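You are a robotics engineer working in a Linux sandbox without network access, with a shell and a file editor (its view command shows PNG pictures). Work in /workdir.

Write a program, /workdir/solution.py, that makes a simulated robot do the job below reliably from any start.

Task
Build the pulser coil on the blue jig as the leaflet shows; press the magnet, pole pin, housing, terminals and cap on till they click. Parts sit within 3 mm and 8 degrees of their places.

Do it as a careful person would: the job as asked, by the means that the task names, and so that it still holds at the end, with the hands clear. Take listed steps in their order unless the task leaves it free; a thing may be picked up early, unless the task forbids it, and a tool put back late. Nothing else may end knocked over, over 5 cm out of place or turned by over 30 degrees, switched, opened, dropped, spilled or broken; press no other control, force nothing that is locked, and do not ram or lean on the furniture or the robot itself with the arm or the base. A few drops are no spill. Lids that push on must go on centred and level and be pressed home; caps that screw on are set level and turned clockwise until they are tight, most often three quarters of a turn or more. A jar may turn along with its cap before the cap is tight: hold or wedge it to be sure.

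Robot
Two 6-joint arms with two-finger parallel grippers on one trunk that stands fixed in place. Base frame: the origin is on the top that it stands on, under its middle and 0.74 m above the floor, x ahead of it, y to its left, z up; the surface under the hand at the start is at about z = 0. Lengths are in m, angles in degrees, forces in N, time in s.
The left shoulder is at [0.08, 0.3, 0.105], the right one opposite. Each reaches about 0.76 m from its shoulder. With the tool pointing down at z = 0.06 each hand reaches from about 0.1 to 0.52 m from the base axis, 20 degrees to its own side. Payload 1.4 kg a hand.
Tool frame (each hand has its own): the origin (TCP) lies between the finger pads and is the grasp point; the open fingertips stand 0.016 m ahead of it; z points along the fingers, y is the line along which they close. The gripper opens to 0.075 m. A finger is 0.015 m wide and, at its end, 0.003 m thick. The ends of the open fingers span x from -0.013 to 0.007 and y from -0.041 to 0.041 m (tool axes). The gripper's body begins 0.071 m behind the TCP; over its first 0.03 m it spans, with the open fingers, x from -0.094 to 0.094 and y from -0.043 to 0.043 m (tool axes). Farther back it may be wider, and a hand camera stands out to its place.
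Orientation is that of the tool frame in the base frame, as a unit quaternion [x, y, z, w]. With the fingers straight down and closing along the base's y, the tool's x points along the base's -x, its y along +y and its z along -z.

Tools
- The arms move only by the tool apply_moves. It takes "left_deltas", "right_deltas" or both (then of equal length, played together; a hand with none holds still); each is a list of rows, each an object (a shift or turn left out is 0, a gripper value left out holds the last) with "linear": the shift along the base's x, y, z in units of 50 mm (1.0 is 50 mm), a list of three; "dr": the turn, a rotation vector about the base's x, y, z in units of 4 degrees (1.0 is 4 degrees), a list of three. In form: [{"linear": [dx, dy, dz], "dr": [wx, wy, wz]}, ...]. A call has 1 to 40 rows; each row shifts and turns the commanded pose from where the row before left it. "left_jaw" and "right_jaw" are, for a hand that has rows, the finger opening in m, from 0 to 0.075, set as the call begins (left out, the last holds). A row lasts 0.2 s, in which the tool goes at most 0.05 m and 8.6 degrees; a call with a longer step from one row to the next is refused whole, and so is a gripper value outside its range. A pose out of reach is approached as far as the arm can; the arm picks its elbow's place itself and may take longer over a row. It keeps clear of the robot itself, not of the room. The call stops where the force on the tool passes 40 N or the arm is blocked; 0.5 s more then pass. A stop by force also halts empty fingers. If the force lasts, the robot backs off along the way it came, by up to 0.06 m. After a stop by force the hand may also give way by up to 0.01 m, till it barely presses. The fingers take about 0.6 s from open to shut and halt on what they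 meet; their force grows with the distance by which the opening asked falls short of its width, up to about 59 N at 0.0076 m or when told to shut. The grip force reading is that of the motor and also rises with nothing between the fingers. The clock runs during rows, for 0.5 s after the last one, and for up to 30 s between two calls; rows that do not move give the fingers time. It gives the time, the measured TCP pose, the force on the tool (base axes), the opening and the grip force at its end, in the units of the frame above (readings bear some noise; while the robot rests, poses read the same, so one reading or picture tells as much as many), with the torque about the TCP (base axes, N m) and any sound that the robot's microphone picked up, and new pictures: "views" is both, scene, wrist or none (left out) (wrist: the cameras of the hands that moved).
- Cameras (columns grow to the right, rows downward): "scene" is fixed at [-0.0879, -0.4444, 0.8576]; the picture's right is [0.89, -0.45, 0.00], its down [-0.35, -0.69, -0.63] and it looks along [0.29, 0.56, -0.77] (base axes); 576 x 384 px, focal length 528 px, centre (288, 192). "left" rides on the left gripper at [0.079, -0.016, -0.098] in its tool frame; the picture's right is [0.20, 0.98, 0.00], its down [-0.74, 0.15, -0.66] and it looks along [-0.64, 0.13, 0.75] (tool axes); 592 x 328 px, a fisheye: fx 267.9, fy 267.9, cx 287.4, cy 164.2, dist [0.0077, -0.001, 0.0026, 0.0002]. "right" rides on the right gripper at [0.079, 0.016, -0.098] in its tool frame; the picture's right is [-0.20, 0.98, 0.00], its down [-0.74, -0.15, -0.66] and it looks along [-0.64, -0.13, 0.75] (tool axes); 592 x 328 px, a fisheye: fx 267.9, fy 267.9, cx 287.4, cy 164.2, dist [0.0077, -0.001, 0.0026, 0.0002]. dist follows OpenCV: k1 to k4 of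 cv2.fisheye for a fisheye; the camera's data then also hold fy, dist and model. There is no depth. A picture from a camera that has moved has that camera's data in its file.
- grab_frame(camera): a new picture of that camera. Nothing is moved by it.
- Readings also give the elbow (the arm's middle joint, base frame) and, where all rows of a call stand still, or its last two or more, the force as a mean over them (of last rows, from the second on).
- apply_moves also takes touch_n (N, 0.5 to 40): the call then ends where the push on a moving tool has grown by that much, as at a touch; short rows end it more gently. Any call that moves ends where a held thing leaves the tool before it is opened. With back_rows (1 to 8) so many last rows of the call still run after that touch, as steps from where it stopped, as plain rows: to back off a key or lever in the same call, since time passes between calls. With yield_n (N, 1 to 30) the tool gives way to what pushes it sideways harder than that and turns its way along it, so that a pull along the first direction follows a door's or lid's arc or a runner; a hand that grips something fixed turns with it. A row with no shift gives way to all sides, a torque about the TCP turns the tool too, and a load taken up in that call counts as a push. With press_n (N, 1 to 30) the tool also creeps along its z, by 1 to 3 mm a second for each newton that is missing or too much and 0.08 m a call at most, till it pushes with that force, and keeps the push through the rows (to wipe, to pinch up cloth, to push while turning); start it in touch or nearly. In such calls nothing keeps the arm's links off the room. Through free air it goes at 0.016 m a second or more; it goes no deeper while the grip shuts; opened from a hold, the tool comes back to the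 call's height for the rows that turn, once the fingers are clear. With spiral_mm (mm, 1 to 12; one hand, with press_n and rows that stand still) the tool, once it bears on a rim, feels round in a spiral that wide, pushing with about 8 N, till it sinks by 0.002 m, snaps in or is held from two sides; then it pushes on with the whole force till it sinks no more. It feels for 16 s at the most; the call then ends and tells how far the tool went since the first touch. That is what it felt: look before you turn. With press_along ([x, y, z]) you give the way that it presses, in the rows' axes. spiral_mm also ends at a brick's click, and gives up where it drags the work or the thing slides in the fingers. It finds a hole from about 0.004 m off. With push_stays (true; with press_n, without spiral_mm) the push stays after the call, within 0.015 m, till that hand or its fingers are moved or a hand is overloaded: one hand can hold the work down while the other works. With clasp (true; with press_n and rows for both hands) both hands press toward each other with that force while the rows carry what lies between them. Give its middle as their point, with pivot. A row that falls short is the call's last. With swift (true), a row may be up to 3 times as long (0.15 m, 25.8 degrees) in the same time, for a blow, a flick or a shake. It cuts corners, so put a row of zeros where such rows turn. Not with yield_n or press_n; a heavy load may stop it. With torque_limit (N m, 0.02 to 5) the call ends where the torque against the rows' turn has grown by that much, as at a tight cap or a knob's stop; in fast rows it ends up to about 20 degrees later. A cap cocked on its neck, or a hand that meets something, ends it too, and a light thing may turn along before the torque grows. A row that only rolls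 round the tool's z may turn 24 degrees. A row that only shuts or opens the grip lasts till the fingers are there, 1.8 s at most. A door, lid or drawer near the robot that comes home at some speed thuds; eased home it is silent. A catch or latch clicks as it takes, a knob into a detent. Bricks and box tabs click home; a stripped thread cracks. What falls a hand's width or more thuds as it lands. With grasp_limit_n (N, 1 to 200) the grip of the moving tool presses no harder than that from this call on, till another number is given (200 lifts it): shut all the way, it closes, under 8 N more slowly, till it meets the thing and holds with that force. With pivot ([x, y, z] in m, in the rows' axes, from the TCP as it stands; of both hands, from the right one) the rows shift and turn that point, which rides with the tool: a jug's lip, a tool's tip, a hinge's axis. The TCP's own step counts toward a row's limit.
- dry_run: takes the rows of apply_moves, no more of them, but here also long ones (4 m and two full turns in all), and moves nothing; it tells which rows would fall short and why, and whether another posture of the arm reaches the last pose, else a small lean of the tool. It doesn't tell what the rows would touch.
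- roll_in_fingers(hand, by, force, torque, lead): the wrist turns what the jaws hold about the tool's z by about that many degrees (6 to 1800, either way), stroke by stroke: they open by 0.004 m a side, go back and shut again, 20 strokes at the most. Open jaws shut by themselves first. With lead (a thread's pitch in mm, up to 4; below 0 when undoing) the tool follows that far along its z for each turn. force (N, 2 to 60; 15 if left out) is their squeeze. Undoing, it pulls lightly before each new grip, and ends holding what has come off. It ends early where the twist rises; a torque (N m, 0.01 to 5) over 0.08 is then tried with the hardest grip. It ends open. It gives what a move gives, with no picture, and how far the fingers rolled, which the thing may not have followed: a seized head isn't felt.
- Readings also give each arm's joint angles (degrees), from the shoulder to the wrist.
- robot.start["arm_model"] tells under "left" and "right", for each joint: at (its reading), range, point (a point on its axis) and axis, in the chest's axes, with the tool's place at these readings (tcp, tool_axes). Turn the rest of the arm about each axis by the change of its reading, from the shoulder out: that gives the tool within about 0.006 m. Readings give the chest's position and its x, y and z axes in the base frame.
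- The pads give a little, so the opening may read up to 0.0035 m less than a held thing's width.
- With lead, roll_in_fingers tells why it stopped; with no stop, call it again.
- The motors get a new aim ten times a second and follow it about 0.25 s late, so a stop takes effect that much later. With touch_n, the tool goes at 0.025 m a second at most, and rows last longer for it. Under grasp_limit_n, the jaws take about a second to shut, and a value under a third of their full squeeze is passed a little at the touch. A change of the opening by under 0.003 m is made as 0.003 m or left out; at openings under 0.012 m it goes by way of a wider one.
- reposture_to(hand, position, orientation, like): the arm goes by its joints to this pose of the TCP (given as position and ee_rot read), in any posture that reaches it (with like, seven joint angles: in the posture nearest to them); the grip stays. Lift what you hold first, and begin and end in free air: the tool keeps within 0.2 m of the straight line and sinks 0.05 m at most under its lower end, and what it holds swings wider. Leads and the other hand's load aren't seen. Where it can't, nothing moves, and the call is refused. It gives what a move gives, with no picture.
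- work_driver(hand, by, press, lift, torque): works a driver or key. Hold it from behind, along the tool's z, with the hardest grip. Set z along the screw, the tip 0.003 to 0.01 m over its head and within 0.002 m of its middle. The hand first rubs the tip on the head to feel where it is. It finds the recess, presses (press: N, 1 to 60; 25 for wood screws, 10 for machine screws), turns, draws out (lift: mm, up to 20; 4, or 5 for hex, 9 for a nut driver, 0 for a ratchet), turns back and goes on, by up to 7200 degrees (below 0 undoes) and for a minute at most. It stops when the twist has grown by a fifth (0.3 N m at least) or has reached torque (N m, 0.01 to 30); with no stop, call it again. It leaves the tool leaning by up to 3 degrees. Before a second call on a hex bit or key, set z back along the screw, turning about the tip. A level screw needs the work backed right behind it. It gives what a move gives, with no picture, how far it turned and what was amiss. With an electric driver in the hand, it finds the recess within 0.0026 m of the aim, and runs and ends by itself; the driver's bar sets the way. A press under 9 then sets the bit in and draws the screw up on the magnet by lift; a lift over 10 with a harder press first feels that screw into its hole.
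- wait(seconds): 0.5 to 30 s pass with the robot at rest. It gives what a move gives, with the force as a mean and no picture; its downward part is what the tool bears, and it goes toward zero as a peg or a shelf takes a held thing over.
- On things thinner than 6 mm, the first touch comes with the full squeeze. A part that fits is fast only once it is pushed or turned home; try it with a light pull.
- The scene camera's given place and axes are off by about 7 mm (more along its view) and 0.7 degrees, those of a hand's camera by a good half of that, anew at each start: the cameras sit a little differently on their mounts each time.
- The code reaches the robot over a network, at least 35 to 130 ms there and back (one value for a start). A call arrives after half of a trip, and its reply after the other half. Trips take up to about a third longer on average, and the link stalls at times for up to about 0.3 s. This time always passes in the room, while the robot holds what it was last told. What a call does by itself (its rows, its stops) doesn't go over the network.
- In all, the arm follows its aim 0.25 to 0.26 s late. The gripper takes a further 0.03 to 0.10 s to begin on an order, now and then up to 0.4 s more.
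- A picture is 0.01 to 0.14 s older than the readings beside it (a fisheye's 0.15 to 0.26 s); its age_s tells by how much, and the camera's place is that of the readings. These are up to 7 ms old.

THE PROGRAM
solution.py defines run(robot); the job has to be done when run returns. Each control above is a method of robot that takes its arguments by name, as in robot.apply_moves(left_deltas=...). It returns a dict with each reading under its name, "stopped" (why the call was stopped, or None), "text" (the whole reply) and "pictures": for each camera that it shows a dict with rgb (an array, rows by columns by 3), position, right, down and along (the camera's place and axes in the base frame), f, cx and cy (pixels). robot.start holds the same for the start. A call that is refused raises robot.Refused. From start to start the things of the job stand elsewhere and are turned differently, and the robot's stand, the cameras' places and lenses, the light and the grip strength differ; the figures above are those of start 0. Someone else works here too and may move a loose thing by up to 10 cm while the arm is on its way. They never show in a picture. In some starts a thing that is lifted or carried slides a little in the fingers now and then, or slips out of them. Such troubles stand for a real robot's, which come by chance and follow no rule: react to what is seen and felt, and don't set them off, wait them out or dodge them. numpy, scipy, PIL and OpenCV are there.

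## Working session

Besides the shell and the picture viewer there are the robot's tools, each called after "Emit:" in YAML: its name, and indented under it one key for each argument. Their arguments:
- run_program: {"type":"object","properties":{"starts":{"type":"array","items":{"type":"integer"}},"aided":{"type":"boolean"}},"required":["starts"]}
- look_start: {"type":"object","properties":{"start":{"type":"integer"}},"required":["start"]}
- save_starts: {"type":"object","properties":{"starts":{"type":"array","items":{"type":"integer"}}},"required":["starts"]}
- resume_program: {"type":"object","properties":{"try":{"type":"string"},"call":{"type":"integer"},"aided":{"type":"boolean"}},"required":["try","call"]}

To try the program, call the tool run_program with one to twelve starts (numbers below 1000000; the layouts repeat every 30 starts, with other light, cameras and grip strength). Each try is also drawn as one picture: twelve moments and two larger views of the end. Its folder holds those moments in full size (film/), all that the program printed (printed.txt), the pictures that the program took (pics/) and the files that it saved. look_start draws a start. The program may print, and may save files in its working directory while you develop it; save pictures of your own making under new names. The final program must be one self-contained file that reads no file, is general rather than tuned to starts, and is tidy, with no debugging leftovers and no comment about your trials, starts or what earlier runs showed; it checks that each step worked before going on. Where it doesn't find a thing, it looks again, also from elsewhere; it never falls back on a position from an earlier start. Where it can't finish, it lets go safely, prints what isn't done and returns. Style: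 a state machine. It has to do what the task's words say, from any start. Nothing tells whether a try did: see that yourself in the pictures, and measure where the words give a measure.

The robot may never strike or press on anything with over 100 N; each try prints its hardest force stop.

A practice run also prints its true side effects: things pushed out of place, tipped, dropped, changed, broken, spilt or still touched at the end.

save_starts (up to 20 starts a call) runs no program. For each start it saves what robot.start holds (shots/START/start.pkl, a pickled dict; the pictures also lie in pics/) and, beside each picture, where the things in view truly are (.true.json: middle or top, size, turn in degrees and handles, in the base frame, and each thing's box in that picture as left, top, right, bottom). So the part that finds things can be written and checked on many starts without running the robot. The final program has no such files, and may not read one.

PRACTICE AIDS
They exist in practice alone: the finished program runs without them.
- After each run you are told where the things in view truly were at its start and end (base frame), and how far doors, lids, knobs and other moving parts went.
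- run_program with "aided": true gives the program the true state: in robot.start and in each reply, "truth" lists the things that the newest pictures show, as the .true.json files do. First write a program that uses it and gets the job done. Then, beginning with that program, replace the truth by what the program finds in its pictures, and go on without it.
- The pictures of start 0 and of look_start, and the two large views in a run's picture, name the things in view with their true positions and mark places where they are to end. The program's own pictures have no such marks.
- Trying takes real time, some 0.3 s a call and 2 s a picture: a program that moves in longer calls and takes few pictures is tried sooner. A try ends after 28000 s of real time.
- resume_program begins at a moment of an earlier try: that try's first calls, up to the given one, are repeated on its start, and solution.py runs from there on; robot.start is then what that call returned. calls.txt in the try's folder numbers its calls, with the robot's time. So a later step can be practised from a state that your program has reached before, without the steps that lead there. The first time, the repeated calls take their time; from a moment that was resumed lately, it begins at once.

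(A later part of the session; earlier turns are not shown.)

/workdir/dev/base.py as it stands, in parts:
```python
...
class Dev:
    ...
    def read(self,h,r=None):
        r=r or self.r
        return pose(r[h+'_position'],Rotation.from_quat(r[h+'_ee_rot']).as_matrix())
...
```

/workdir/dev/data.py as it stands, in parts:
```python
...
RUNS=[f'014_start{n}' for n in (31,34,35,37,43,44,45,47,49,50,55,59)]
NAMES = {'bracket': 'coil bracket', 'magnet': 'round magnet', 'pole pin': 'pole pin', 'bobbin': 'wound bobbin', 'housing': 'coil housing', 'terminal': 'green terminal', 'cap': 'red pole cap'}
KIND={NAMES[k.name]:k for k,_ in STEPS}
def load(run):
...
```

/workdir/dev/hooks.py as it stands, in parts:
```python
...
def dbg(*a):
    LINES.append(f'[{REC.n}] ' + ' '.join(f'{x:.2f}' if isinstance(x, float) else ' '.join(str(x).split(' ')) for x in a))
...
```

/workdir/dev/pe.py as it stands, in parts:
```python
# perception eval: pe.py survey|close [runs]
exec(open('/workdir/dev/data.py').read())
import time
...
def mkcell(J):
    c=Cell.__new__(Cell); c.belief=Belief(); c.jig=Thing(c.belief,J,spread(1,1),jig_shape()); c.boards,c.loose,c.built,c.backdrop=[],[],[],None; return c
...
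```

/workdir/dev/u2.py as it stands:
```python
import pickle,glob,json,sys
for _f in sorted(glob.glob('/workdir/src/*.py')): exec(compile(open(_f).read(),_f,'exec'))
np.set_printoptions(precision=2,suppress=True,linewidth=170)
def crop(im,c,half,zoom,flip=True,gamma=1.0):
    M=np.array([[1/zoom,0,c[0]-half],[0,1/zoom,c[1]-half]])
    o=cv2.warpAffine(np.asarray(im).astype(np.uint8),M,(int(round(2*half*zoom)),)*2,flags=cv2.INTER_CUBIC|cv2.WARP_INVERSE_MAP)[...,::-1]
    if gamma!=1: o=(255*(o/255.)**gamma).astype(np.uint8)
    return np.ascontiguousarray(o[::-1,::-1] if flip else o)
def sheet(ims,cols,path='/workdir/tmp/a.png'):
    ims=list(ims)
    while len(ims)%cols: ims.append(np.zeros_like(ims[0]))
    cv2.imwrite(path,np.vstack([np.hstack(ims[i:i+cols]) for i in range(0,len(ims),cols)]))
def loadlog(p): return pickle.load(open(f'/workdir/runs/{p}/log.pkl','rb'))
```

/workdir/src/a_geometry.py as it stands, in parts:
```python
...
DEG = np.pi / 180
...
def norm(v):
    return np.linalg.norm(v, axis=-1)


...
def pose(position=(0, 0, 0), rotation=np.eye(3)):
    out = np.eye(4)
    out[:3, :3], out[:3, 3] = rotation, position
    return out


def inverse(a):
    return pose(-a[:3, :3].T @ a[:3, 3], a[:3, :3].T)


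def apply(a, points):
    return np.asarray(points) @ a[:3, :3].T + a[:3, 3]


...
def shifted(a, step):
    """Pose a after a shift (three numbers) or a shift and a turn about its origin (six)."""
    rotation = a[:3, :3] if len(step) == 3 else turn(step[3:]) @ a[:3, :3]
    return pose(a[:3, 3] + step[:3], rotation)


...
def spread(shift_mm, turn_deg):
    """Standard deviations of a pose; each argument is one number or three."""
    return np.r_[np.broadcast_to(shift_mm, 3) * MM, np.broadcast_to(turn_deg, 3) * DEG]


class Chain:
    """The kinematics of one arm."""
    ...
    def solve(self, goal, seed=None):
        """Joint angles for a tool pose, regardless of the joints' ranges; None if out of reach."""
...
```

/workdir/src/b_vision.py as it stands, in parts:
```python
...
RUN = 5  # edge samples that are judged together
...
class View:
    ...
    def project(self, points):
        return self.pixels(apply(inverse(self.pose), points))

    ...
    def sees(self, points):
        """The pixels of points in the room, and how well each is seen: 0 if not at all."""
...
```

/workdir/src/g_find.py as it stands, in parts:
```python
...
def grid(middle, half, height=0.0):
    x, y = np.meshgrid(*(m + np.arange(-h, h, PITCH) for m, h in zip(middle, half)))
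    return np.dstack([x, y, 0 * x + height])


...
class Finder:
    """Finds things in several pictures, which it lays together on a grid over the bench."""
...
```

View /workdir/tmp/o.png

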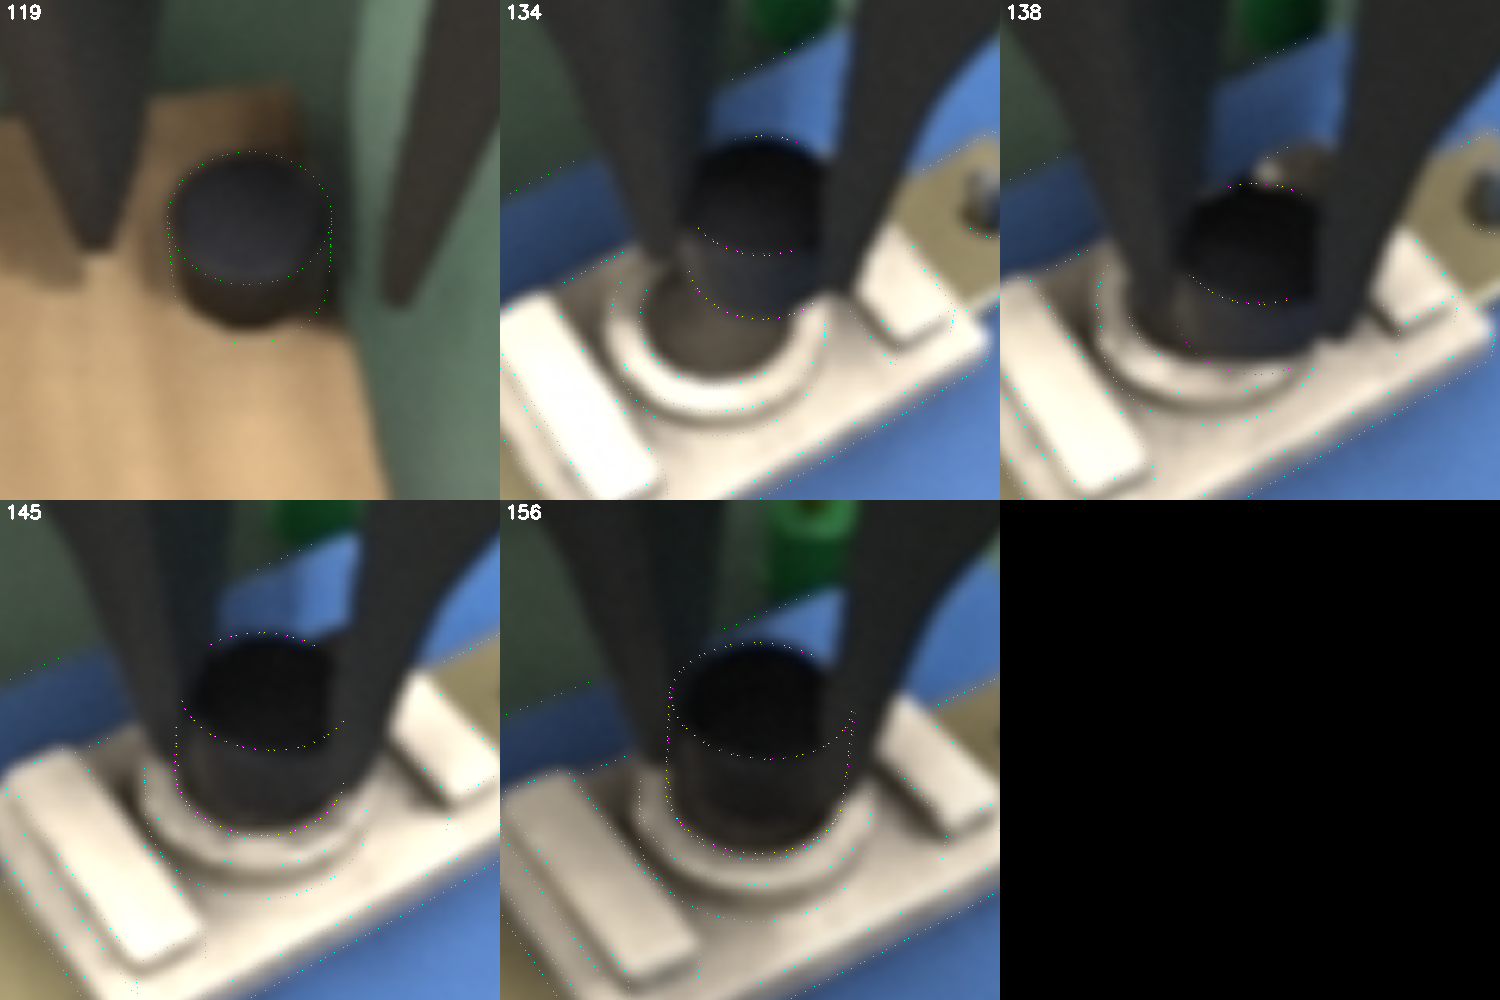

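```bash
cd /workdir && cat > dev/r <<'E'
#!/bin/bash
# dev/r RUN a b [exclude-regex] [width]
/workdir/dev/d $1 400 | awk -F'[][]' -v a=$2 -v b=$3 '$2>=a && $2<=b' | grep -v "see jig\|see fing${4:+\\|$4}" | sed 's/ cpu [0-9]*//; s/ lag \[[^]]*\]//; s/## apply_moves/##/; s/ sh [0-9.]*//' | uniq | cut -c1-${5:-150}
E
chmod +x dev/r; dev/r 015_start6 480 2000 | grep -n 'setback\|CARRY\|snap' | head -12 | cut -c1-80; dev/r 015_start6 560 700 'lead\|push' 140| grep -v 'see bracket ok sc 0.[4-9]' | awk '/see/{k=$1 $4; if(k==l)next; l=k}1' | head -48
```

```text
15:[545] == CARRY pole pin
37:[566] ## heard: snap
59:[597] == CARRY bobbin
83:[635] == CARRY housing
122:[716] !!! setback it doesn't go into its seat
124:[718] == CARRY housing
165:[817] !!! setback it doesn't go into its seat
177:[848] == CARRY housing
218:[927] !!! setback it doesn't go into its seat
220:[929] == CARRY housing
246:[977] ## heard: snap
260:[1010] !!! setback the fingers don't get hold of it
[560] lowered off [-3.7 13.2 -1.2 3.1 0.6 0.3] F [-0.6 5.2 11.7] w 5.50
[561] l see pole pin ok sc 0.43 su 1 [3. -1.5 -5.4 0.3 -0. -0.] at [-4.8 12.8 44.2] tilt 3.6 true [-2. 13. 41.] 3
[563] lowered off [-3.7 13.1 -1.6 2.5 0.4 0.5] F [-0.1 6.6 11.5] w 5.50
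[564] l see pole pin ok sc 0.54 su 1 [3. -1.5 -5.1 0. -0.1 -0.] at [-4.7 12.9 43.9] tilt 2.8 true [-2. 13. 41.] 2
[565] ## heard: pop
[566] ## heard: snap
[566] lowered off [-3.7 12.6 -1.3 2.4 0.9 0.4] F [0.7 9.1 11.4] w 5.50
[567] l see pole pin ok sc 0.56 su 1 [3.3 -1.7 -5.8 0.1 -0. -0.] at [-4.6 12.9 43.9] tilt 3.0 true [-2. 13. 41.] 2
[567] == PRESS pole pin
[569] == RELEASE pole pin
[571] == CHECK pole pin
[572] l see pole pin NO sc 0.26 su 14 [-12. 5.5 13.9 -0.4 0.6 -0.1] at [-0.4 -1.2 45.2] tilt 0.0 true [-1. 17. 41.] 0
[572] == INSPECT bobbin
[579] == GRASP bobbin
[581] plan right at [427.5 -10.4 6.5] tilt 0 lean 0 heading -255 w 22 32 cost 3.18 risk 0.09 seat heading 76
[583] r see bobbin ok sc 0.74 su 0 [-0.8 0. -0.8 -0.1 0.6 0.] at [92.7 -25.4 6.5] tilt 0.0 true [93. -26. 7.] 0
[589] r see bobbin ok sc 0.59 su 1 [0.8 0.8 -1.2 -0.5 -0.5 -0.] at [93. -25.3 6.5] tilt 0.0 true [93. -26. 7.] 0
[593] floor True tips [0.3 0.9] [1.8 0.7 3.9] 7.00
[597] grip 20.80 41.5 
[597] == CARRY bobbin
[599] r see bobbin ok sc 0.61 su 1 [-0.1 -0.8 0.3 -0.4 -0.8 -0.] at [6.2 -3.3 76.6] tilt 0.4 true [5. -2. 77.] 0
[602] lowered off [4.6 -2.4 6.9 -0.3 0.5 -0.1] F [1.3 1.2 -0.6] w 20.80
[603] r see bobbin ok sc 0.64 su 0 [-0.1 -0.2 0.4 -0.2 -0.6 0.] at [5.1 -2.9 48.5] tilt 0.2 true [5. -2. 49.] 1
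[603] == INSERT bobbin
[610] lowered off [-0.8 0.9 -3.1 0.4 -0.1 0.] F [1.8 0.3 4.6] w 20.80
[610] == PRESS bobbin
[612] == RELEASE bobbin
[614] == CHECK bobbin
[615] r see bobbin ok sc 0.55 su 4 [-1.8 -0.1 -3. 1.4 -0.6 -0.] at [-1.6 -1.5 40.9] tilt 1.4 true [-1. 1. 40.] 0
[615] == INSPECT housing
[621] == GRASP housing
[623] plan right at [274.9 -236.6 24.2] tilt 0 lean 0 heading -24 w 45 55 cost 1.69 risk 0.00 seat heading 1
[625] r see housing ok sc 0.69 su 1 [-1.2 -1. -1.4 0.1 0.5 -0.] at [-60.5 -252. 24.1] tilt 0.3 true [-65. -249. 24.] 0
[631] r see housing ok sc 0.69 su 1 [0.5 0.2 -0.9 0. 0. 0.] at [-60.3 -252. 24.] tilt 0.4 true [-65. -249. 24.] 0
[635] grip 44.30 42.5 
[635] == CARRY housing
[637] r see housing ok sc 0.79 su 0 [0.5 -0.1 -0. -0. -0.5 0.1] at [-0.2 -2.5 76.3] tilt 1.4 true [0. -2. 77.] 1
[639] r see housing ok sc 0.76 su 0 [0.2 -0. -0.2 0. -0.1 0.1] at [-1.4 -1.5 69.] tilt 0.8 true [-1. -0. 70.] 1
[639] == INSERT housing
[648] lowered off [-0.6 1.5 7.6 0.5 -0.2 0.1] F [0.9 0.8 4.2] w 44.30
[649] r see housing ok sc 0.80 su 0 [0.2 -0. -0.2 0.1 -0.1 0.1] at [-0.5 1.4 45.4] tilt 0.8 true [0. 2. 46.] 1
[652] lowered off [-1.1 0.6 7.6 -0.4 -0.1 0.] F [0.6 1.1 4.4] w 44.30
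[655] lowered off [-0.6 0.4 7.5 -0. 0.4 -0.1] F [1.1 0.7 5.1] w 44.30
[658] lowered off [0.7 0.4 7.5 0.1 0.3 -0.1] F [2. 2.1 4.5] w 44.30
[661] lowered off [0.4 0.2 7.6 0.1 -0. -0.1] F [1.6 0.7 4.7] w 44.30
[662] r see housing ok sc 0.75 su 0 [-0. -0. -0. 0.1 0.1 0.1] at [0.6 1.1 45.4] tilt 0.3 true [1. 2. 46.] 1
[665] lowered off [-0.7 1.1 7.7 0.2 -0.3 -0.] F [1. 0.6 4.2] w 44.30
[668] lowered off [-1. 0.3 7.6 -0.2 0.2 0.2] F [1.4 1.2 4.4] w 44.30
```

```bash
cd /workdir && dev/r 015_start6 525 557 'lead\|push\|see bracket' 140| awk '/see/{k=$1 $4; if(k==l)next; l=k}1' ; echo; dev/r 015_start2 130 420 'lead\|push\|see bracket\|==' 140| awk '/see/{k=$1 $4; if(k==l)next; l=k}1' | awk '/plan/{n++} n>=1' | head -30
```

```text
[526] plan left at [482.3 158.8 12.5] tilt 0 lean 0 heading -91 w 7 17 cost 1.79 risk 0.03 seat heading -44
[528] l see pole pin ok sc 0.45 su 0 [-1.9 2.7 3.8 -0.2 0. 0.] at [147.2 144.3 12.5] tilt 0.0 true [152. 140. 13.] 0
[534] l see pole pin ok sc 0.33 su 2 [0.8 -4.6 -7.8 -0.2 -0.1 0.] at [147.1 144.3 12.5] tilt 0.0 true [152. 140. 13.] 0
[537] floor True tips [-0.4 0.2] [0.4 -1. 8.4] 7.00
[545] grip 5.50 58.1 
[545] == CARRY pole pin
[547] l see pole pin ok sc 0.47 su 1 [-1.2 0.6 1.3 0.8 1.1 0.1] at [-2.8 12.3 44.8] tilt 6.2 true [-2. 13. 46.] 5
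[550] lowered off [-2.9 14.1 -5. 3.5 -4.2 0.5] F [1.4 -1.3 11.5] w 5.50
[551] l see pole pin ok sc 0.42 su 1 [0.2 -0.1 -0.6 -0.2 0.2 -0.] at [-6.2 14.6 45.] tilt 5.3 true [-3. 14. 41.] 5
[551] == INSERT pole pin
[556] lowered off [-4. 11.4 -0.5 3.5 1.3 0.1] F [0.4 3.3 8.8] w 5.50
[557] l see pole pin ok sc 0.41 su 2 [2.3 -1. -4.5 0.5 0.1 0.] at [-4.6 12.6 44.7] tilt 4.6 true [-2. 12. 41.] 4

[171] plan left at [318.5 177.4 21.5] tilt 0 lean 0 heading -30 w 7 17 cost 0.74 risk 0.00 seat heading -75
[173] l see pole pin ok sc 0.50 su 0 [-2. 0.3 1.3 -0.3 -0.3 0.] at [-18.1 218.6 21.5] tilt 0.0 true [-16. 215. 22.] 0
[176] l see pole pin ok sc 0.43 su 2 [4.8 -0.7 -6.8 0. 0. 0.] at [-17.9 218.9 21.4] tilt 0.0 true [-16. 215. 22.] 0
[180] floor True tips [10.4 11.1] [0.8 -1.4 6.1] 7.30
[188] grip 5.50 57.9 
[190] l see pole pin ok sc 0.47 su 1 [0.6 -0.6 -1.2 1.9 0.3 0.] at [-0.2 0.9 56.9] tilt 1.6 true [0. 0. 56.] 0
[192] lowered off [-2.4 -0.2 2.3 0.2 -0.1 0.2] F [0.9 -1. 5.9] w 5.50
[193] l see pole pin ok sc 0.53 su 1 [0. -0.2 0.1 -1.3 0.1 -0.] at [-4.4 -2.1 45.8] tilt 0.8 true [-4. 0. 46.] 8
[199] lowered off [0.6 -0.1 1. -0.5 -0.3 0.1] F [1.2 -1.3 6.3] w 5.50
[200] l see pole pin ok sc 0.61 su 0 [-0.6 1.1 1.4 0.1 0.2 -0.] at [-1. 0.3 46.5] tilt 0.5 true [-1. 2. 47.] 9
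[208] lowered off [-1.4 1.9 1.3 0.3 0. 0.3] F [0.3 -0.2 4.6] w 5.50
[209] l see pole pin ok sc 0.61 su 0 [-0.2 0.4 0.3 -0.1 0.1 -0.] at [-2.8 2.8 46.7] tilt 0.3 true [-2. 4. 47.] 8
[213] lowered off [0.3 -0.7 1.3 -0.3 -0.1 0.1] F [0. -0.5 4.3] w 5.70
[214] l see pole pin ok sc 0.63 su 0 [-0.7 1.4 1.6 0. 0.1 -0.] at [-0.5 0.4 46.8] tilt 0.3 true [0. 2. 47.] 9
[222] lowered off [-2.5 1.9 1.1 0.8 0.3 -0.1] F [0.5 0.2 4.8] w 5.70
[223] l see pole pin ok sc 0.65 su 0 [0. -0. -0.2 -0.3 -0.2 -0.] at [-2.4 3.2 46.6] tilt 0.6 true [-2. 5. 47.] 8
[226] lowered off [1.6 0.2 1. -0.2 0.1 0.3] F [0.5 -1.8 6.6] w 5.70
[227] l see pole pin ok sc 0.60 su 0 [-0.6 1.3 1.6 0.1 0.1 -0.] at [0.1 0.4 46.5] tilt 0.2 true [0. 2. 47.] 9
[230] lowered off [0. -0.3 1.4 -0.5 -0.2 -0.1] F [0.8 -1.5 4.6] w 5.70
[231] l see pole pin ok sc 0.67 su 0 [-0.7 1.5 1.6 -0.1 0.1 -0.] at [-0. 0.4 46.8] tilt 0.6 true [0. 2. 47.] 9
[240] lowered off [-3.9 3.5 0.2 0.6 0.3 -0.] F [-0.3 0.8 3.6] w 5.70
[241] l see pole pin ok sc 0.61 su 0 [-0. 0.1 -0.1 -0.3 -0.1 -0.] at [-3.8 4.7 45.6] tilt 0.4 true [-3. 6. 46.] 8
[244] lowered off [-0.5 -0.6 1.3 0. 0.2 0.3] F [0.7 -1.4 5.4] w 5.70
[245] l see pole pin ok sc 0.63 su 0 [-0.7 1.4 1.6 -0. 0.1 -0.] at [-0.8 0.3 46.6] tilt 0.0 true [0. 2. 47.] 8
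[253] lowered off [-2.7 2.8 0.1 1. 0.7 0.4] F [-0.1 -0.8 6.5] w 5.70
[254] l see pole pin ok sc 0.70 su 0 [-0.2 0.4 0.5 -0.4 -0.2 -0.] at [-3.5 3.6 45.6] tilt 0.8 true [-3. 5. 46.] 7
[257] lowered off [0.4 -0.6 1.9 -0.2 0.3 -0.2] F [2.1 -1.7 4.] w 5.70
[258] l see pole pin ok sc 0.67 su 0 [-0.7 1.5 1.7 -0.1 0. -0.] at [0.2 0.4 47.] tilt 0.3 true [0. 2. 47.] 8
[267] lowered off [0.1 2.7 1.2 0.6 0.3 -0.2] F [-0.1 -1.6 5.5] w 5.70
[268] l see pole pin ok sc 0.75 su 0 [-0. 0. -0.2 0.2 -0.1 0.] at [-0.1 3.6 46.4] tilt 0.7 true [0. 5. 47.] 7
```

```bash
cd /workdir && sed -i 's/^size = .*/size = 500 if len(ns) <= 2 else 380/; s/^w = .*/w = min(len(ns), 4)/' dev/show.py && python3 dev/show.py 015_start2 190,193,200,231 40; for s in 2 5 6 17; do dev/r 015_start$s 0 3000 '' 330 | grep '##' | grep -v 'heard: snap$\|dry_run' | head -4; done
```

```text
[390] ## stopped in row 17 (left hand): the arm was blocked (hand on something outside); the commanded pose is now the measured one stopped in row 17 (left hand): the arm was blocked (hand on something outside); the commanded pose is now the measured one
[428] ## left hand out of reach, approached as far as the arm can: row 1 (row 1: the arm would meet the robot's body; short by 0.006 m and 2.0 degrees)
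[117] ## stopped in row 17 (left hand): the force on the tool passed its limit at 51 N (the readings are from after the stop); the commanded pose is now the measured one stopped in row 17 (left hand): the force on the tool passed its limit at 51 N (the readings are from after the stop); the commanded pose is now the measured one
[119] ## left hand out of reach, approached as far as the arm can: row 1 (row 1: joint 4 at its end (1 is at the shoulder); short by 0.017 m and 4.0 degrees)
[121] ## left hand out of reach, approached as far as the arm can: row 1 (row 1: joint 4 at its end (1 is at the shoulder); short by 0.031 m and 6.0 degrees)
[123] ## left hand out of reach, approached as far as the arm can: row 1 (row 1: joint 4 at its end (1 is at the shoulder); short by 0.015 m and 3.0 degrees)
[434] ## right hand out of reach, approached as far as the arm can: row 2 (row 2: the arm would meet the robot's body; short by 0.0 m and 4.0 degrees)
[475] ## stopped in row 4 (left hand): the arm was blocked (hand on something outside); the commanded pose is now the measured one stopped in row 4 (left hand): the arm was blocked (hand on something outside); the commanded pose is now the measured one
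[565] ## heard: pop
[1020] ## left hand out of reach, approached as far as the arm can: row 20 (row 20: joint 4 at its end (1 is at the shoulder); short by 0.002 m and 3.0 degrees)
[191] ## stopped in row 14 (left hand): the force on the tool passed its limit at 40 N (the readings are from after the stop); the commanded pose is now the measured one stopped in row 14 (left hand): the force on the tool passed its limit at 40 N (the readings are from after the stop); the commanded pose is now the measured one
[193] ## stopped in row 14 (left hand): the force on the tool passed its limit at 42 N (the readings are from after the stop); the commanded pose is now the measured one stopped in row 14 (left hand): the force on the tool passed its limit at 42 N (the readings are from after the stop); the commanded pose is now the measured one
[194] ## stopped in row 15 (left hand): the force on the tool passed its limit at 40 N (the readings are from after the stop); the commanded pose is now the measured one stopped in row 15 (left hand): the force on the tool passed its limit at 40 N (the readings are from after the stop); the commanded pose is now the measured one
[197] ## stopped in row 11 (left hand): the force on the tool passed its limit at 41 N (the readings are from after the stop); the commanded pose is now the measured one stopped in row 11 (left hand): the force on the tool passed its limit at 41 N (the readings are from after the stop); the commanded pose is now the measured one
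```

View /workdir/tmp/o.png

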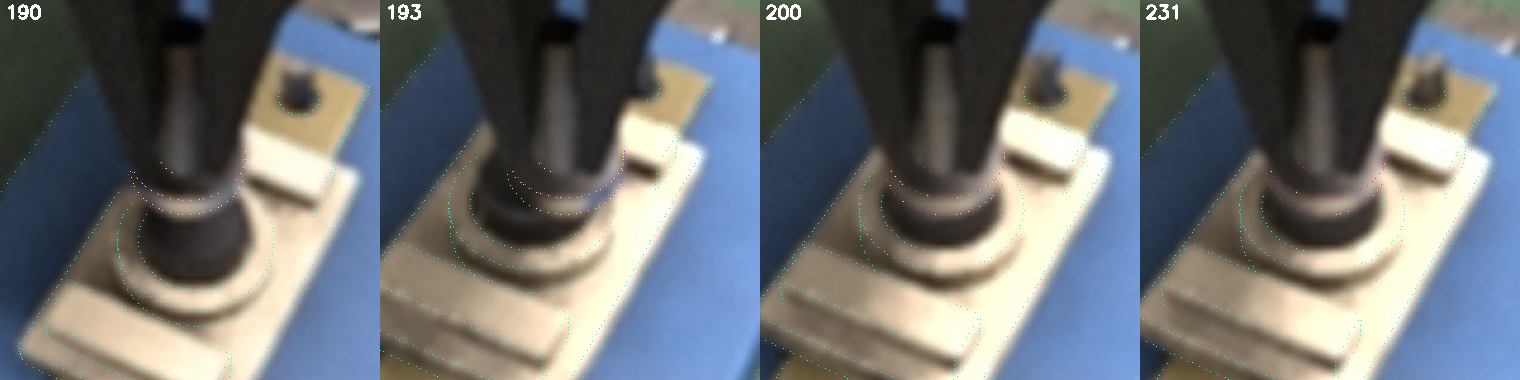

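```bash
cd /workdir && cat > tmp/v.py <<'E'
exec(open('/workdir/dev/u2.py').read())
L=loadlog('015_start2'); ims=[]
for n in (190,193,200):
    r=L[n][2]; p=list(r['pictures'].values())[0]; ims.append(crop(p['rgb'],(287,146),30,6,gamma=.5))
    print([ {k:t[k] for k in ('centre','yaw','tilt')} for t in r['truth'] if t['name'] in('pole pin','round magnet')])
sheet(ims,3)
E
python3 tmp/v.py; dev/tr 015_start2 188 199
```

```text
[{'centre': [0.34, -0.04, 0.028], 'yaw': -169.0, 'tilt': 0}, {'centre': [0.34, -0.04, 0.056], 'yaw': 116.0, 'tilt': 0}]
[{'centre': [0.34, -0.04, 0.028], 'yaw': -169.0, 'tilt': 0}, {'centre': [0.336, -0.04, 0.046], 'yaw': 116.0, 'tilt': 8}]
[{'centre': [0.34, -0.04, 0.028], 'yaw': -169.0, 'tilt': 0}, {'centre': [0.339, -0.038, 0.047], 'yaw': 116.0, 'tilt': 9}]
188 l cmd [-2.2  0.1 19.3] 4 went [-1.7  0.5 16.1] F [ 1.3 -1.  -0.9] w 5.5 t 292.5
189 l cmd [  13.3 -221.9   16.8] 22 went [  14.4 -222.1   21.1] F [ 1.3 -2.5  0.7] w 5.5 t 297.6
191 l cmd [-1.3  2.1 -6.8] 3 went [-2.7  2.4 -9.2] F [-1.6  0.8  0.7] w 5.5 t 299.2
192 l cmd [ 0.   0.  -9.5] 5 went [-0.2 -0.4 -0.4] F [ 0.9 -1.   5.9] w 5.5 t 300.9
194 l cmd [ 2.7  2.2 10.5] 5 went [3.5 2.1 2.1] F [-0.1  0.   0.1] w 5.5 t 302.9
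195 l cmd [-0.2  0.4  0.4] 2 went [0. 0. 0.] F [ 0.4  0.4 -0.9] w 5.5 t 303.9
196 l cmd [-0.2  0.4  0.4] 2 went [-1.  -0.5  0.5] F [ 2.  -2.   1.1] w 5.5 t 305.1
197 l cmd [0.5 0.8 0.1] 2 went [ 0.9  1.3 -0.2] F [ 0.  -0.2 -1.1] w 5.5 t 306.1
198 l cmd [ 0.   0.  -9.4] 5 went [ 0.  -0.4 -1.4] F [ 0.2 -0.4  4.2] w 5.5 t 307.8
199 l cmd [ 0.  0. -2.] 2 went [ 0.2  0.1 -0.4] F [ 1.2 -1.3  6.3] w 5.5 t 308.8
```

View /workdir/tmp/a.png

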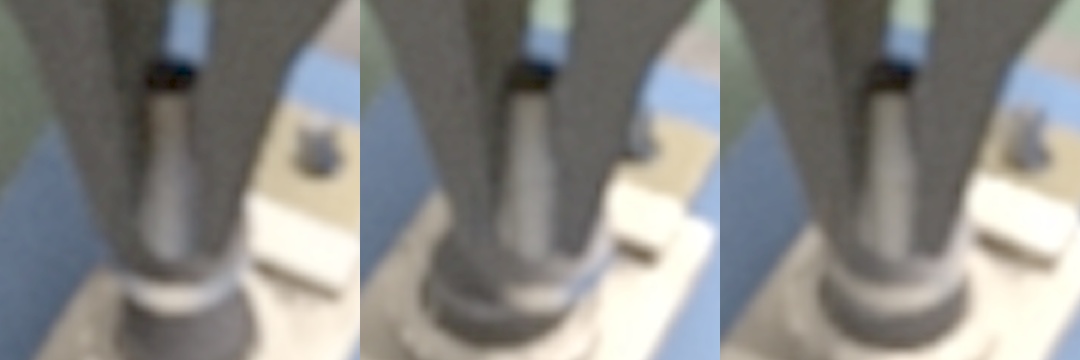

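```bash
cd /workdir && cat > dev/slides <<'E'
#!/usr/bin/env python3
import sys,re,glob,numpy as np
n=0
for pat in sys.argv[1:]:
  for f in sorted(glob.glob(f'/workdir/runs/{pat}*/dbg.txt')):
    k=None; prev=''
    for l in open(f):
        l=re.sub(r' +',' ',l.strip())
        if m:=re.search(r'== (\w+) (.*) cpu',l):
            k=m[2] if m[1]=='CARRY' and prev=='GRASP' else None; prev=m[1]
        elif k and f'see {k}' in l:
            k=None; n+=1; su=re.search(r'su (\d+)',l); t=re.search(r'true .*\] (\d+)',l)
            if not su or int(su[1])>5 or (t and int(t[1])>2) or ' NO ' in l: print(f.split('/')[3],l[:140])
print(n,'carries')
E
chmod +x dev/slides; dev/slides 015 011 010 008 009; grep -h 'left the\|leaves\|slip\|thud' runs/*/dbg.txt | cut -c1-200 | head
```

```text
015_start14 [456] l see terminal ok sc 0.65 sh 0.47 su 1 [ 0.9 0.7 1.6 -1. 0.5 -0. ] at [ 9.9 9.3 83.8] tilt 1.5 true [10. 9. 83.] 178
015_start17 [420] l see pole pin ok sc 0.71 sh 0.32 su 1 [-0.6 0.1 0.6 0.3 1.5 -0. ] at [ 1.6 1.9 61.8] tilt 3.1 true [ 3. 2. 61.] 4
015_start17 [710] r see cap ok sc 0.76 sh 0.34 su 6 [ 1.2 4.6 -6.2 -5.6 0.7 -0. ] at [-2. 1.9 81.9] tilt 3.2 true [-3. 3. 81.] 1
015_start6 [547] l see pole pin ok sc 0.47 sh 0.33 su 1 [-1.2 0.6 1.3 0.8 1.1 0.1] at [-2.8 12.3 44.8] tilt 6.2 true [-2. 13. 46.] 5
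015_start6 [1051] r see terminal ok sc 0.62 sh 0.66 su 1 [ 0.1 1.9 0.5 -0.5 0.8 -0. ] at [ 4.2 11.4 80.8] tilt 0.4 true [ 4. 14. 81.] 179
015_start6 [1156] l see terminal ok sc 0.42 sh 0.61 su 4 [-2.4 2.7 4. 0.6 1.5 0.2] at [-32. 34.5 80.5] tilt 7.2 true [-29. 33. 80.] 6
011_start33 [98] l see magnet ok sc 0.47 sh 0.41 su 15 [-1.4 1.4 -2.5 1.7 1.8 0. ] at [ 0.5 2.1 40.2] tilt 3.4 true [ 0. 3. 40.] 2
011_start33 [207] r see housing ok sc 0.66 sh 0.84 su 6 [ 0.4 0.1 -1.9 0.3 -1.8 0.3] at [ 4.3 -0.7 75.1] tilt 1.7 true [ 5. -0. 74.] 2
011_start33 [319] r see terminal ok sc 0.34 sh 0.46 su 15 [ 0.1 -2.9 -1. -2.4 0.2 -0. ] at [ 5.1 -19.1 79.7] tilt 1.6 true [ 5. -17. 77.] 0
011_start41 [95] l see magnet ok sc 0.49 sh 0.37 su 6 [ 1.3 -0.7 -3. 2.7 3. 0. ] at [ 3. 1.5 43.2] tilt 3.0 true [ 3. 3. 43.] 1
011_start41 [146] l see pole pin ok sc 0.57 sh 0.37 su 9 [-1.4 1.4 -1.2 0.1 0.6 0. ] at [-0.3 2.1 57.7] tilt 0.8 true [ 1. 2. 56.] 0
008_start9 [89] l see magnet ok sc 0.75 sh 0.34 su 10 [ 0.7 -0.8 1.6 3.8 3.6 0. ] at [ 2.6 -1.2 47.3] tilt 3.4 true [ 2. -0. 49.] 0
66 carries
[40]     ## apply_moves stopped in row 5 (left hand): the held thing left the tool; the commanded pose is now the measured one stopped in row 5 (left hand): the held thing left the tool; the commanded
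[1230]     ## apply_moves stopped in row 1 (right hand): the held thing left the tool; the commanded pose is now the measured one stopped in row 1 (right hand): the held thing left the tool; the comma
[1376]     ## apply_moves stopped in row 28 (right hand): the held thing left the tool; the commanded pose is now the measured one stopped in row 28 (right hand): the held thing left the tool; the com
```

```bash
cd /workdir && dev/r 015_start17 160 215 'push' 135 | grep -v '== [RI]' | head -26; echo; dev/r 015_start5 60 118 'push' 135 | grep -v '== [RI]\|lead' | head -14
```

```text
[160] plan left at [444.3 219.7 5.2] tilt 100 lean 36 heading 86 w 7 17 cost 13.66 risk 2.46 spot [127.7 -13.7 27.6] -36
[162] l see pole pin out of view
[162] !!! setback it isn't where it was
[168] lead pole pin 0.09 [90. 226. 5.] t100 h86
[168] == GRASP pole pin
[170] ## dry_run left hand would fall short: row 19, 20, 21, 22 (row 19: the arm would meet the robot's body; short by 0.012 m and 4.0 
[172] plan left at [444.8 219.6 5.2] tilt 100 lean 36 heading 86 w 7 17 cost 15.66 risk 2.46 spot [127.7 -13.7 27.6] -36
[174] l see pole pin out of view
[174] !!! setback it isn't where it was
[183] lead bobbin -0.08 [162. 155. 11.] t90 h92
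[183] lead pole pin 0.08 [89. 226. 5.] t100 h87
[183] == GRASP pole pin
[185] ## dry_run left hand would fall short: row 27, 28, 29, 30 (row 27: the arm would meet the robot's body; short by 0.016 m and 11.0
[187] plan left at [444. 219.8 5.2] tilt 100 lean 36 heading 87 w 7 17 cost 16.47 risk 1.35 spot [127.7 -13.7 27.6] -36
[189] l see pole pin ok sc 0.50 su 1 [-1.3 1.9 -4. -0.1 0.1 1.6] at [88.5 227.4 5.2] tilt 100.1 true [81. 227. 5.] 100
[191] ## stopped in row 14 (left hand): the force on the tool passed its limit at 40 N (the readings are from after the stop); the comm
[193] ## stopped in row 14 (left hand): the force on the tool passed its limit at 42 N (the readings are from after the stop); the comm
[194] ## stopped in row 15 (left hand): the force on the tool passed its limit at 40 N (the readings are from after the stop); the comm
[195] l see pole pin out of view
[197] ## stopped in row 11 (left hand): the force on the tool passed its limit at 41 N (the readings are from after the stop); the comm
[199] floor True tips [87.1 78.6] [-2.1 -1.3 8.7] 7.50
[202] ## stopped in row 9 (left hand): the force on the tool passed its limit at 41 N (the readings are from after the stop); the comma
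[204] ## stopped in row 10 (left hand): the force on the tool passed its limit at 40 N (the readings are from after the stop); the comm
[205] !!! setback the fingers don't get down beside it
[214] lead pole pin -0.03 [88. 228. 5.] t100 h86

[76] !!! setback no hand can get a close look at it
[77] == SURVEY bracket
[117] ## stopped in row 17 (left hand): the force on the tool passed its limit at 51 N (the readings are from after the stop); the comm
[117] !!! setback the left arm was stopped on its way
[117] !!! setback no hand can get a close look at it
[117] == SURVEY bracket
```

```bash
cd /workdir && ls runs/015_start17/film | tr '\n' ' '; ls runs/015_start5/film | tr '\n' ' '; grep '^19[15] \|^191\b' runs/015_start17/calls.txt | head -2 | cut -c1-100; dev/r 015_start14 440 780 'push\|see\|lowered\|dry_run\|== [RIG]' 135 | head -24
```

```text
00_0s.png 01_36s.png 02_60s.png 03_145s.png 04_215s.png 05_310s.png 06_395s.png 07_546s.png 08_754s.png 09_981s.png 10_1089s.png 11_1229s.png 00_0s.png 01_13s.png 02_21s.png 03_32s.png 04_45s.png 05_55s.png 06_91s.png 07_114s.png 08_142s.png 09_161s.png 10_199s.png 11_213s.png 191 313.7 s apply_moves
195 324.6 s grab_frame
[449] floor True tips [1.4 9.5] [-1.2 2.1 7.] 7.10
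[454] grip 9.70 42.9 
[454] == CARRY terminal
[528] !!! setback it doesn't go into its seat
[530] == CARRY terminal
[572] == PRESS terminal
[579] == CHECK terminal
[580] == TAMP terminal
[590] == PRESS terminal
[597] == CHECK terminal
[598] == TAMP terminal
[609] == PRESS terminal
[616] == CHECK terminal
[617] !!! setback it doesn't sit right
[626] lead terminal 0.20 [29. 57. 5.] t90 h-171
[636] lead terminal 0.14 [31. 57. 5.] t90 h-173
[636] !!! setback neither hand can take it where it lies
[647] lead terminal 0.16 [30. 58. 5.] t90 h-171
[647] !!! setback neither hand can take it where it lies
[656] lead terminal 0.20 [30. 57. 5.] t90 h9
[656] !!! setback neither hand can take it where it lies
[666] lead terminal 0.16 [31. 58. 5.] t90 h10
[666] !!! setback neither hand can take it where it lies
[678] lead terminal 0.16 [31. 57. 5.] t90 h11
```

```bash
cd /workdir && python3 -c "
import cv2,numpy as np
a=[cv2.imread(f) for f in ('runs/015_start17/film/05_310s.png','runs/015_start5/film/10_199s.png')]; print(a[0].shape)
cv2.imwrite('tmp/a.png',np.hstack([cv2.resize(x,(720,int(720*x.shape[0]/x.shape[1]))) for x in a]))"; python3 - <<'E'
import json,glob
T=json.load(open(glob.glob('/workdir/shots/17/pics/*scene*.true.json')[0])); T=T if isinstance(T,list) else T['things']
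for t in T:
    if not any(k in t['name'] for k in ('plug','lead','terminal','coil b','coil h','bobbin','magnet','pole')): print({k:t[k] for k in t if k in('name','centre','size','yaw')})
E
```

```text
(400, 640, 3)
{'name': 'short parts board', 'centre': [0.34, -0.16, 0.009], 'size': [0.13, 0.16, 0.018], 'yaw': -90.0}
{'name': 'long parts board', 'centre': [0.331, 0.151, 0.005], 'size': [0.13, 0.2, 0.009], 'yaw': -93.0}
```

View /workdir/tmp/a.png

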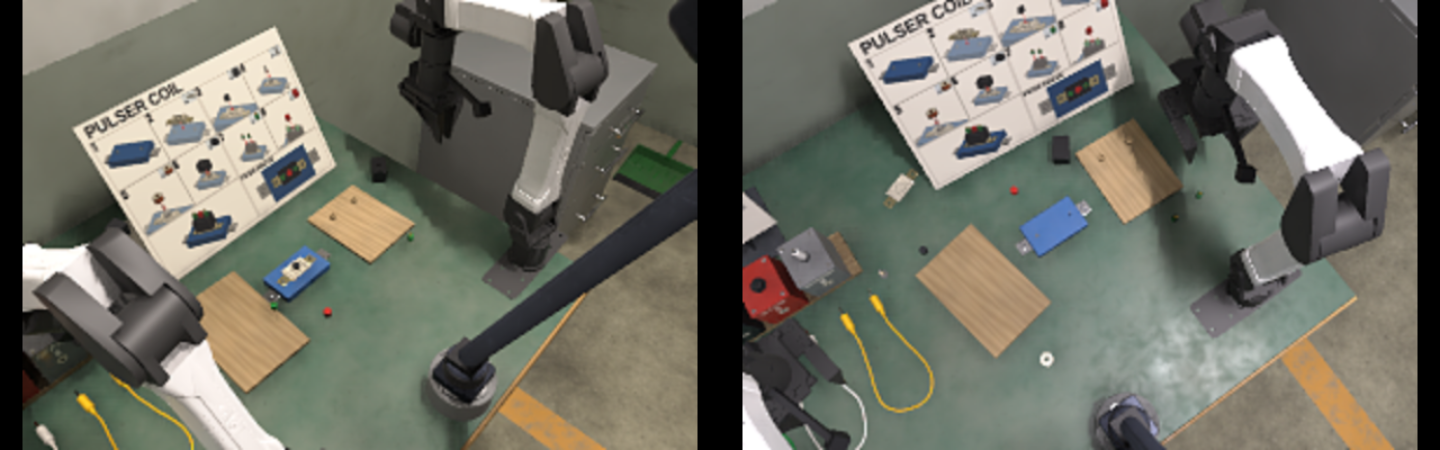

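```bash
cd /workdir && cat > tmp/m.py <<'E'
import sys; sys.argv=['x','survey']+sys.argv[1:]
exec(open('/workdir/dev/pe.py').read().split("if __name__")[0])
ims=[]
for run in ('015_start5','015_start6'):
    V,J=load(run); S=[v for v in V if v.state=='SURVEY' and v.n<66]; c=mkcell(J)
    f=Finder(c,S,spread(2.5,.5),grid(J[:3,3],(.3,.45)))
    rgb=sum(cv2.remap(v.rgb,p,None,1)*w[...,None]**2 for v,(p,w) in zip(S,f.seen))/(sum(w**2 for _,w in f.seen)[...,None]+1e-6)
    im=np.ascontiguousarray(np.uint8(rgb[...,::-1]).transpose(1,0,2)[::-1,::-1]); im[::50,::3]=255; im[::3,25::50]=255; ims.append(im)
    if run[-1]=='5': v=S[3]; w=np.uint8(v.rgb[::-1,::-1,::-1])[28:]
cv2.imwrite('/workdir/tmp/a.png',np.hstack(ims+[w]))
st=loadlog('015_start5')[0][2]; ch=Chain(st['arm_model']['left'],np.array(st['chest position'])); print(apply(inverse(ch.tool),ch.points)*1e3, (ch.axes@ch.tool[:3,:3]*10), ch.limits/DEG,sep='\n')
E
python3 tmp/m.py | tr '\n' ' '; dev/tr 015_start5 112 119; python3 -c "
import pickle
L=pickle.load(open('/workdir/runs/015_start5/log.pkl','rb'))
for n in range(108,120): print(n,L[n][0],L[n][2].get('left_position'),L[n][2].get('left_joint angles')) if 'left_deltas' in L[n][1] else 0"
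```

```text
[[ 335.    3.   64.]  [ 316.    3.   23.]  [ 207.    1. -218.]  [ -44.   -0. -240.]  [ -84.   -0. -166.]  [ -44.   -0. -131.]] [[ -0.   0.  10.]  [ -0.  10.  -0.]  [ -0.  10.  -0.]  [ -0.  10.  -0.]  [-10.  -0.   0.]  [  0.   0. -10.]] [[-148.  173.]  [ -88.  118.]  [   2.  175.]  [ -88.   88.]  [   2.  178.]  [-118.  118.]] 113 r cmd [-102.1   95.3   -2. ] 11 went [-100.7   93.4   -2.6] F [-0.2  0.   0. ] w 75.0 t 165.8
115 r cmd [ 113.7 -158.5   30.6] 13 went [ 111.4 -157.6   31.1] F [-1.3  0.8 -1.4] w 75.0 t 199.0
117 l cmd [ 269.7 -242.1  -81.6] 17 went [ 166.4 -110.2  -48.1] F [1.9 1.6 0. ] w 75.0 t 203.1
119 l cmd [-256.  -254.7   29.6] 17 went [ 4.2 -3.  -2.4] F [0.  1.  1.1] w 75.0 t 204.1
116 dry_run None None
117 apply_moves [0.4466, 0.2329, 0.0905] [15.8, 46.9, 0.0, 49.3, 91.3, 108.6, 17.2]
118 dry_run None None
119 apply_moves [0.4508, 0.2299, 0.0881] [15.8, 46.9, 0.0, 49.3, 90.1, 107.8, 17.2]
```

View /workdir/tmp/a.png

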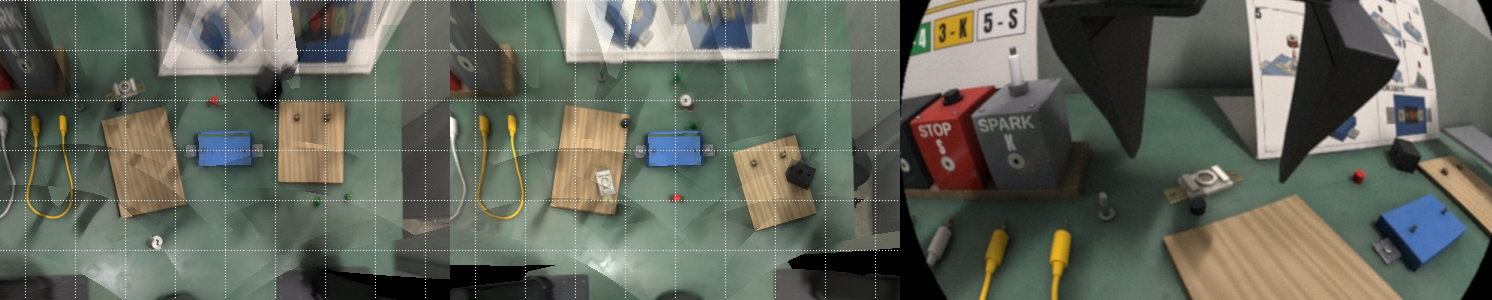

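```bash
cd /workdir && cat > tmp/m.py <<'E'
exec(open('/workdir/dev/u2.py').read())
np.set_printoptions(precision=1)
L=loadlog('015_start5'); st=L[0][2]; ch=Chain(st['arm_model']['left'],np.array(st['chest position']))
R=lambda r: pose(r['left_position'],Rotation.from_quat(r['left_ee_rot']).as_matrix())
for a,b in ((117,119),(119,121),(121,123)):
    p=R(L[a][2]); print(a,ch.solve(p)/DEG,L[a][2]['left_joint angles'])
    for d in L[b][1]['left_deltas'][:2]:
        s=np.r_[np.array(d['linear'])*.05,np.array(d['dr'])*4*DEG]; p=shifted(p,s); print('   ',s*np.r_[[1e3]*3,[57.3]*3],ch.solve(p)/DEG)
print(st['arm_model']['left']['range'])
E
python3 tmp/m.py; dev/r 015_start5 63 76 'lead' 170 | head -5
```

```text
117 [ 15.8  46.9  49.3  91.3 108.6  17.2] [15.8, 46.9, 0.0, 49.3, 91.3, 108.6, 17.2]
    [ -5.  -14.5   1.   -1.2  -2.1  -2.6] [ 17.9  42.9  55.3  86.8 108.1  16.7]
    [ -5.  -14.5   1.   -1.2  -2.1  -2.6] [ 20.   39.4  60.4  82.6 107.7  16.2]
119 [ 15.7  46.9  49.4  90.  107.9  17.2] [15.8, 46.9, 0.0, 49.3, 90.1, 107.8, 17.2]
    [-14.5 -26.    2.5  -2.   -2.2  -4.9] [ 19.7  40.3  59.3  83.6 106.7  16. ]
    [-16.  -24.3   2.8  -1.    1.8  -4.9] [ 23.4  39.1  60.8  84.3 105.2  14.7]
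121 [ 15.7  46.9  49.3  90.  107.9  17.2] [15.8, 46.9, 0.0, 49.3, 90.1, 107.8, 17.2]
    [ -6.7 -14.1   1.   -0.9  -1.1  -2.5] [ 17.8  43.7  54.2  86.9 107.4  16.7]
    [ -6.7 -14.1   1.   -0.9  -1.1  -2.5] [ 20.   41.   58.3  84.1 106.9  16.2]
[[-148.0, 173.0], [-88.0, 118.0], [0.0, 0.0], [2.0, 175.0], [-88.0, 88.0], [2.0, 178.0], [-118.0, 118.0]]
[63] == INSPECT bracket
[70] == INSPECT bracket
[76] == INSPECT bracket
[76] !!! setback no hand can get a close look at it
[76] == RECOVER bracket
```

```bash
cd /workdir && cat > tmp/t.py <<'E'
exec(open('/workdir/dev/data.py').read())
ims=[]
for run,name,lo,hi,mx in (('015_start14','green terminal',425,445,4),('015_start6','green terminal',1000,1400,5),('014_start50','green terminal',40,99,3),('015_start5','round magnet',60,80,2),('015_start7','round magnet',100,125,2)):
    L=loadlog(run); k=0
    for n in range(lo,min(hi,len(L))):
        r=L[n][2]
        if L[n][0]!='grab_frame' or k>=mx: continue
        (h,p),=r['pictures'].items()
        for t in r['truth']:
            if t['name']==name and (t['tilt']>80 or run[-1]=='7'):
                b=t['box'] if 'box' in t else [v for kk,v in t.items() if 'box' in kk][0]
                b=b[h] if isinstance(b,dict) else b
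                if max(b[2]-b[0],b[3]-b[1])>(34 if 'ter' in name else 20) and k<mx:
                    im=crop(p['rgb'],((b[0]+b[2])/2,(b[1]+b[3])/2),27,3.5,gamma=.7); cv2.putText(im,f'{n} {t["yaw"]:.0f} {t["tilt"]}',(2,11),0,.4,(255,255,255)); ims.append(im); k+=1
sheet(ims,8)
E
python3 tmp/t.py
```

```text
Traceback (most recent call last):
  File "/workdir/tmp/t.py", line 11, in <module>
    b=t['box'] if 'box' in t else [v for kk,v in t.items() if 'box' in kk][0]
                                  ~~~~~~~~~~~~~~~~~~~~~~~~~~~~~~~~~~~~~~~~^^^
IndexError: list index out of range
```

View /workdir/tmp/a.png

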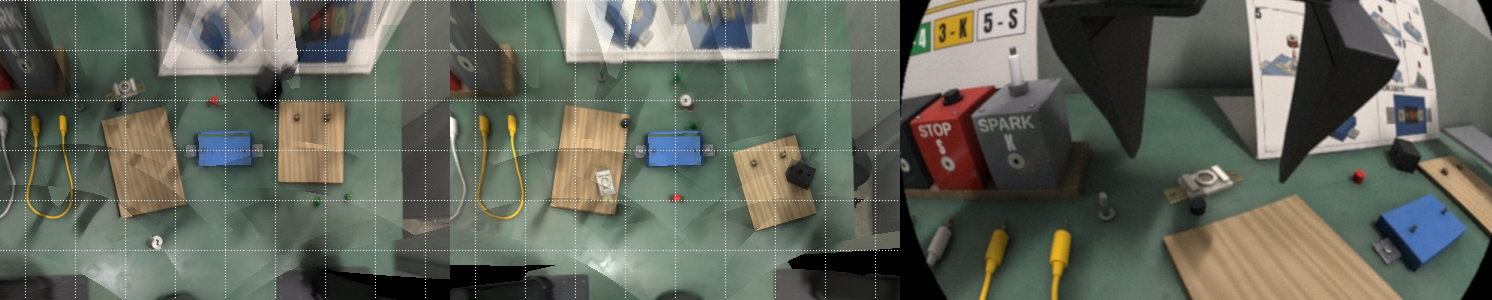

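```bash
cd /workdir && cat > tmp/t.py <<'E'
exec(open('/workdir/dev/data.py').read())
ims=[]
for run,name,lo,hi,mx in (('015_start14','green terminal',425,445,4),('015_start6','green terminal',1000,1400,5),('014_start50','green terminal',40,99,3),('015_start5','round magnet',60,80,2),('015_start7','round magnet',100,125,2)):
    V,J=load(run); k=0
    for v in V:
        for t in v.truth:
            if lo<=v.n<hi and t['name']==name and (t['tilt']>80 or run[-1]=='7') and norm(t['centre']-v.pose[:3,3])<.19 and k<mx and v.sees(t['centre'][None])[1][0]>0:
                im=crop(v.rgb,v.project(t['centre']),27,3.5,gamma=.7); cv2.putText(im,f'{v.n} {t["yaw"]:.0f} {t["tilt"]}',(2,11),0,.4,(255,255,255)); ims.append(im); k+=1
sheet(ims,8)
E
python3 tmp/t.py
```

```text
(no output)
```

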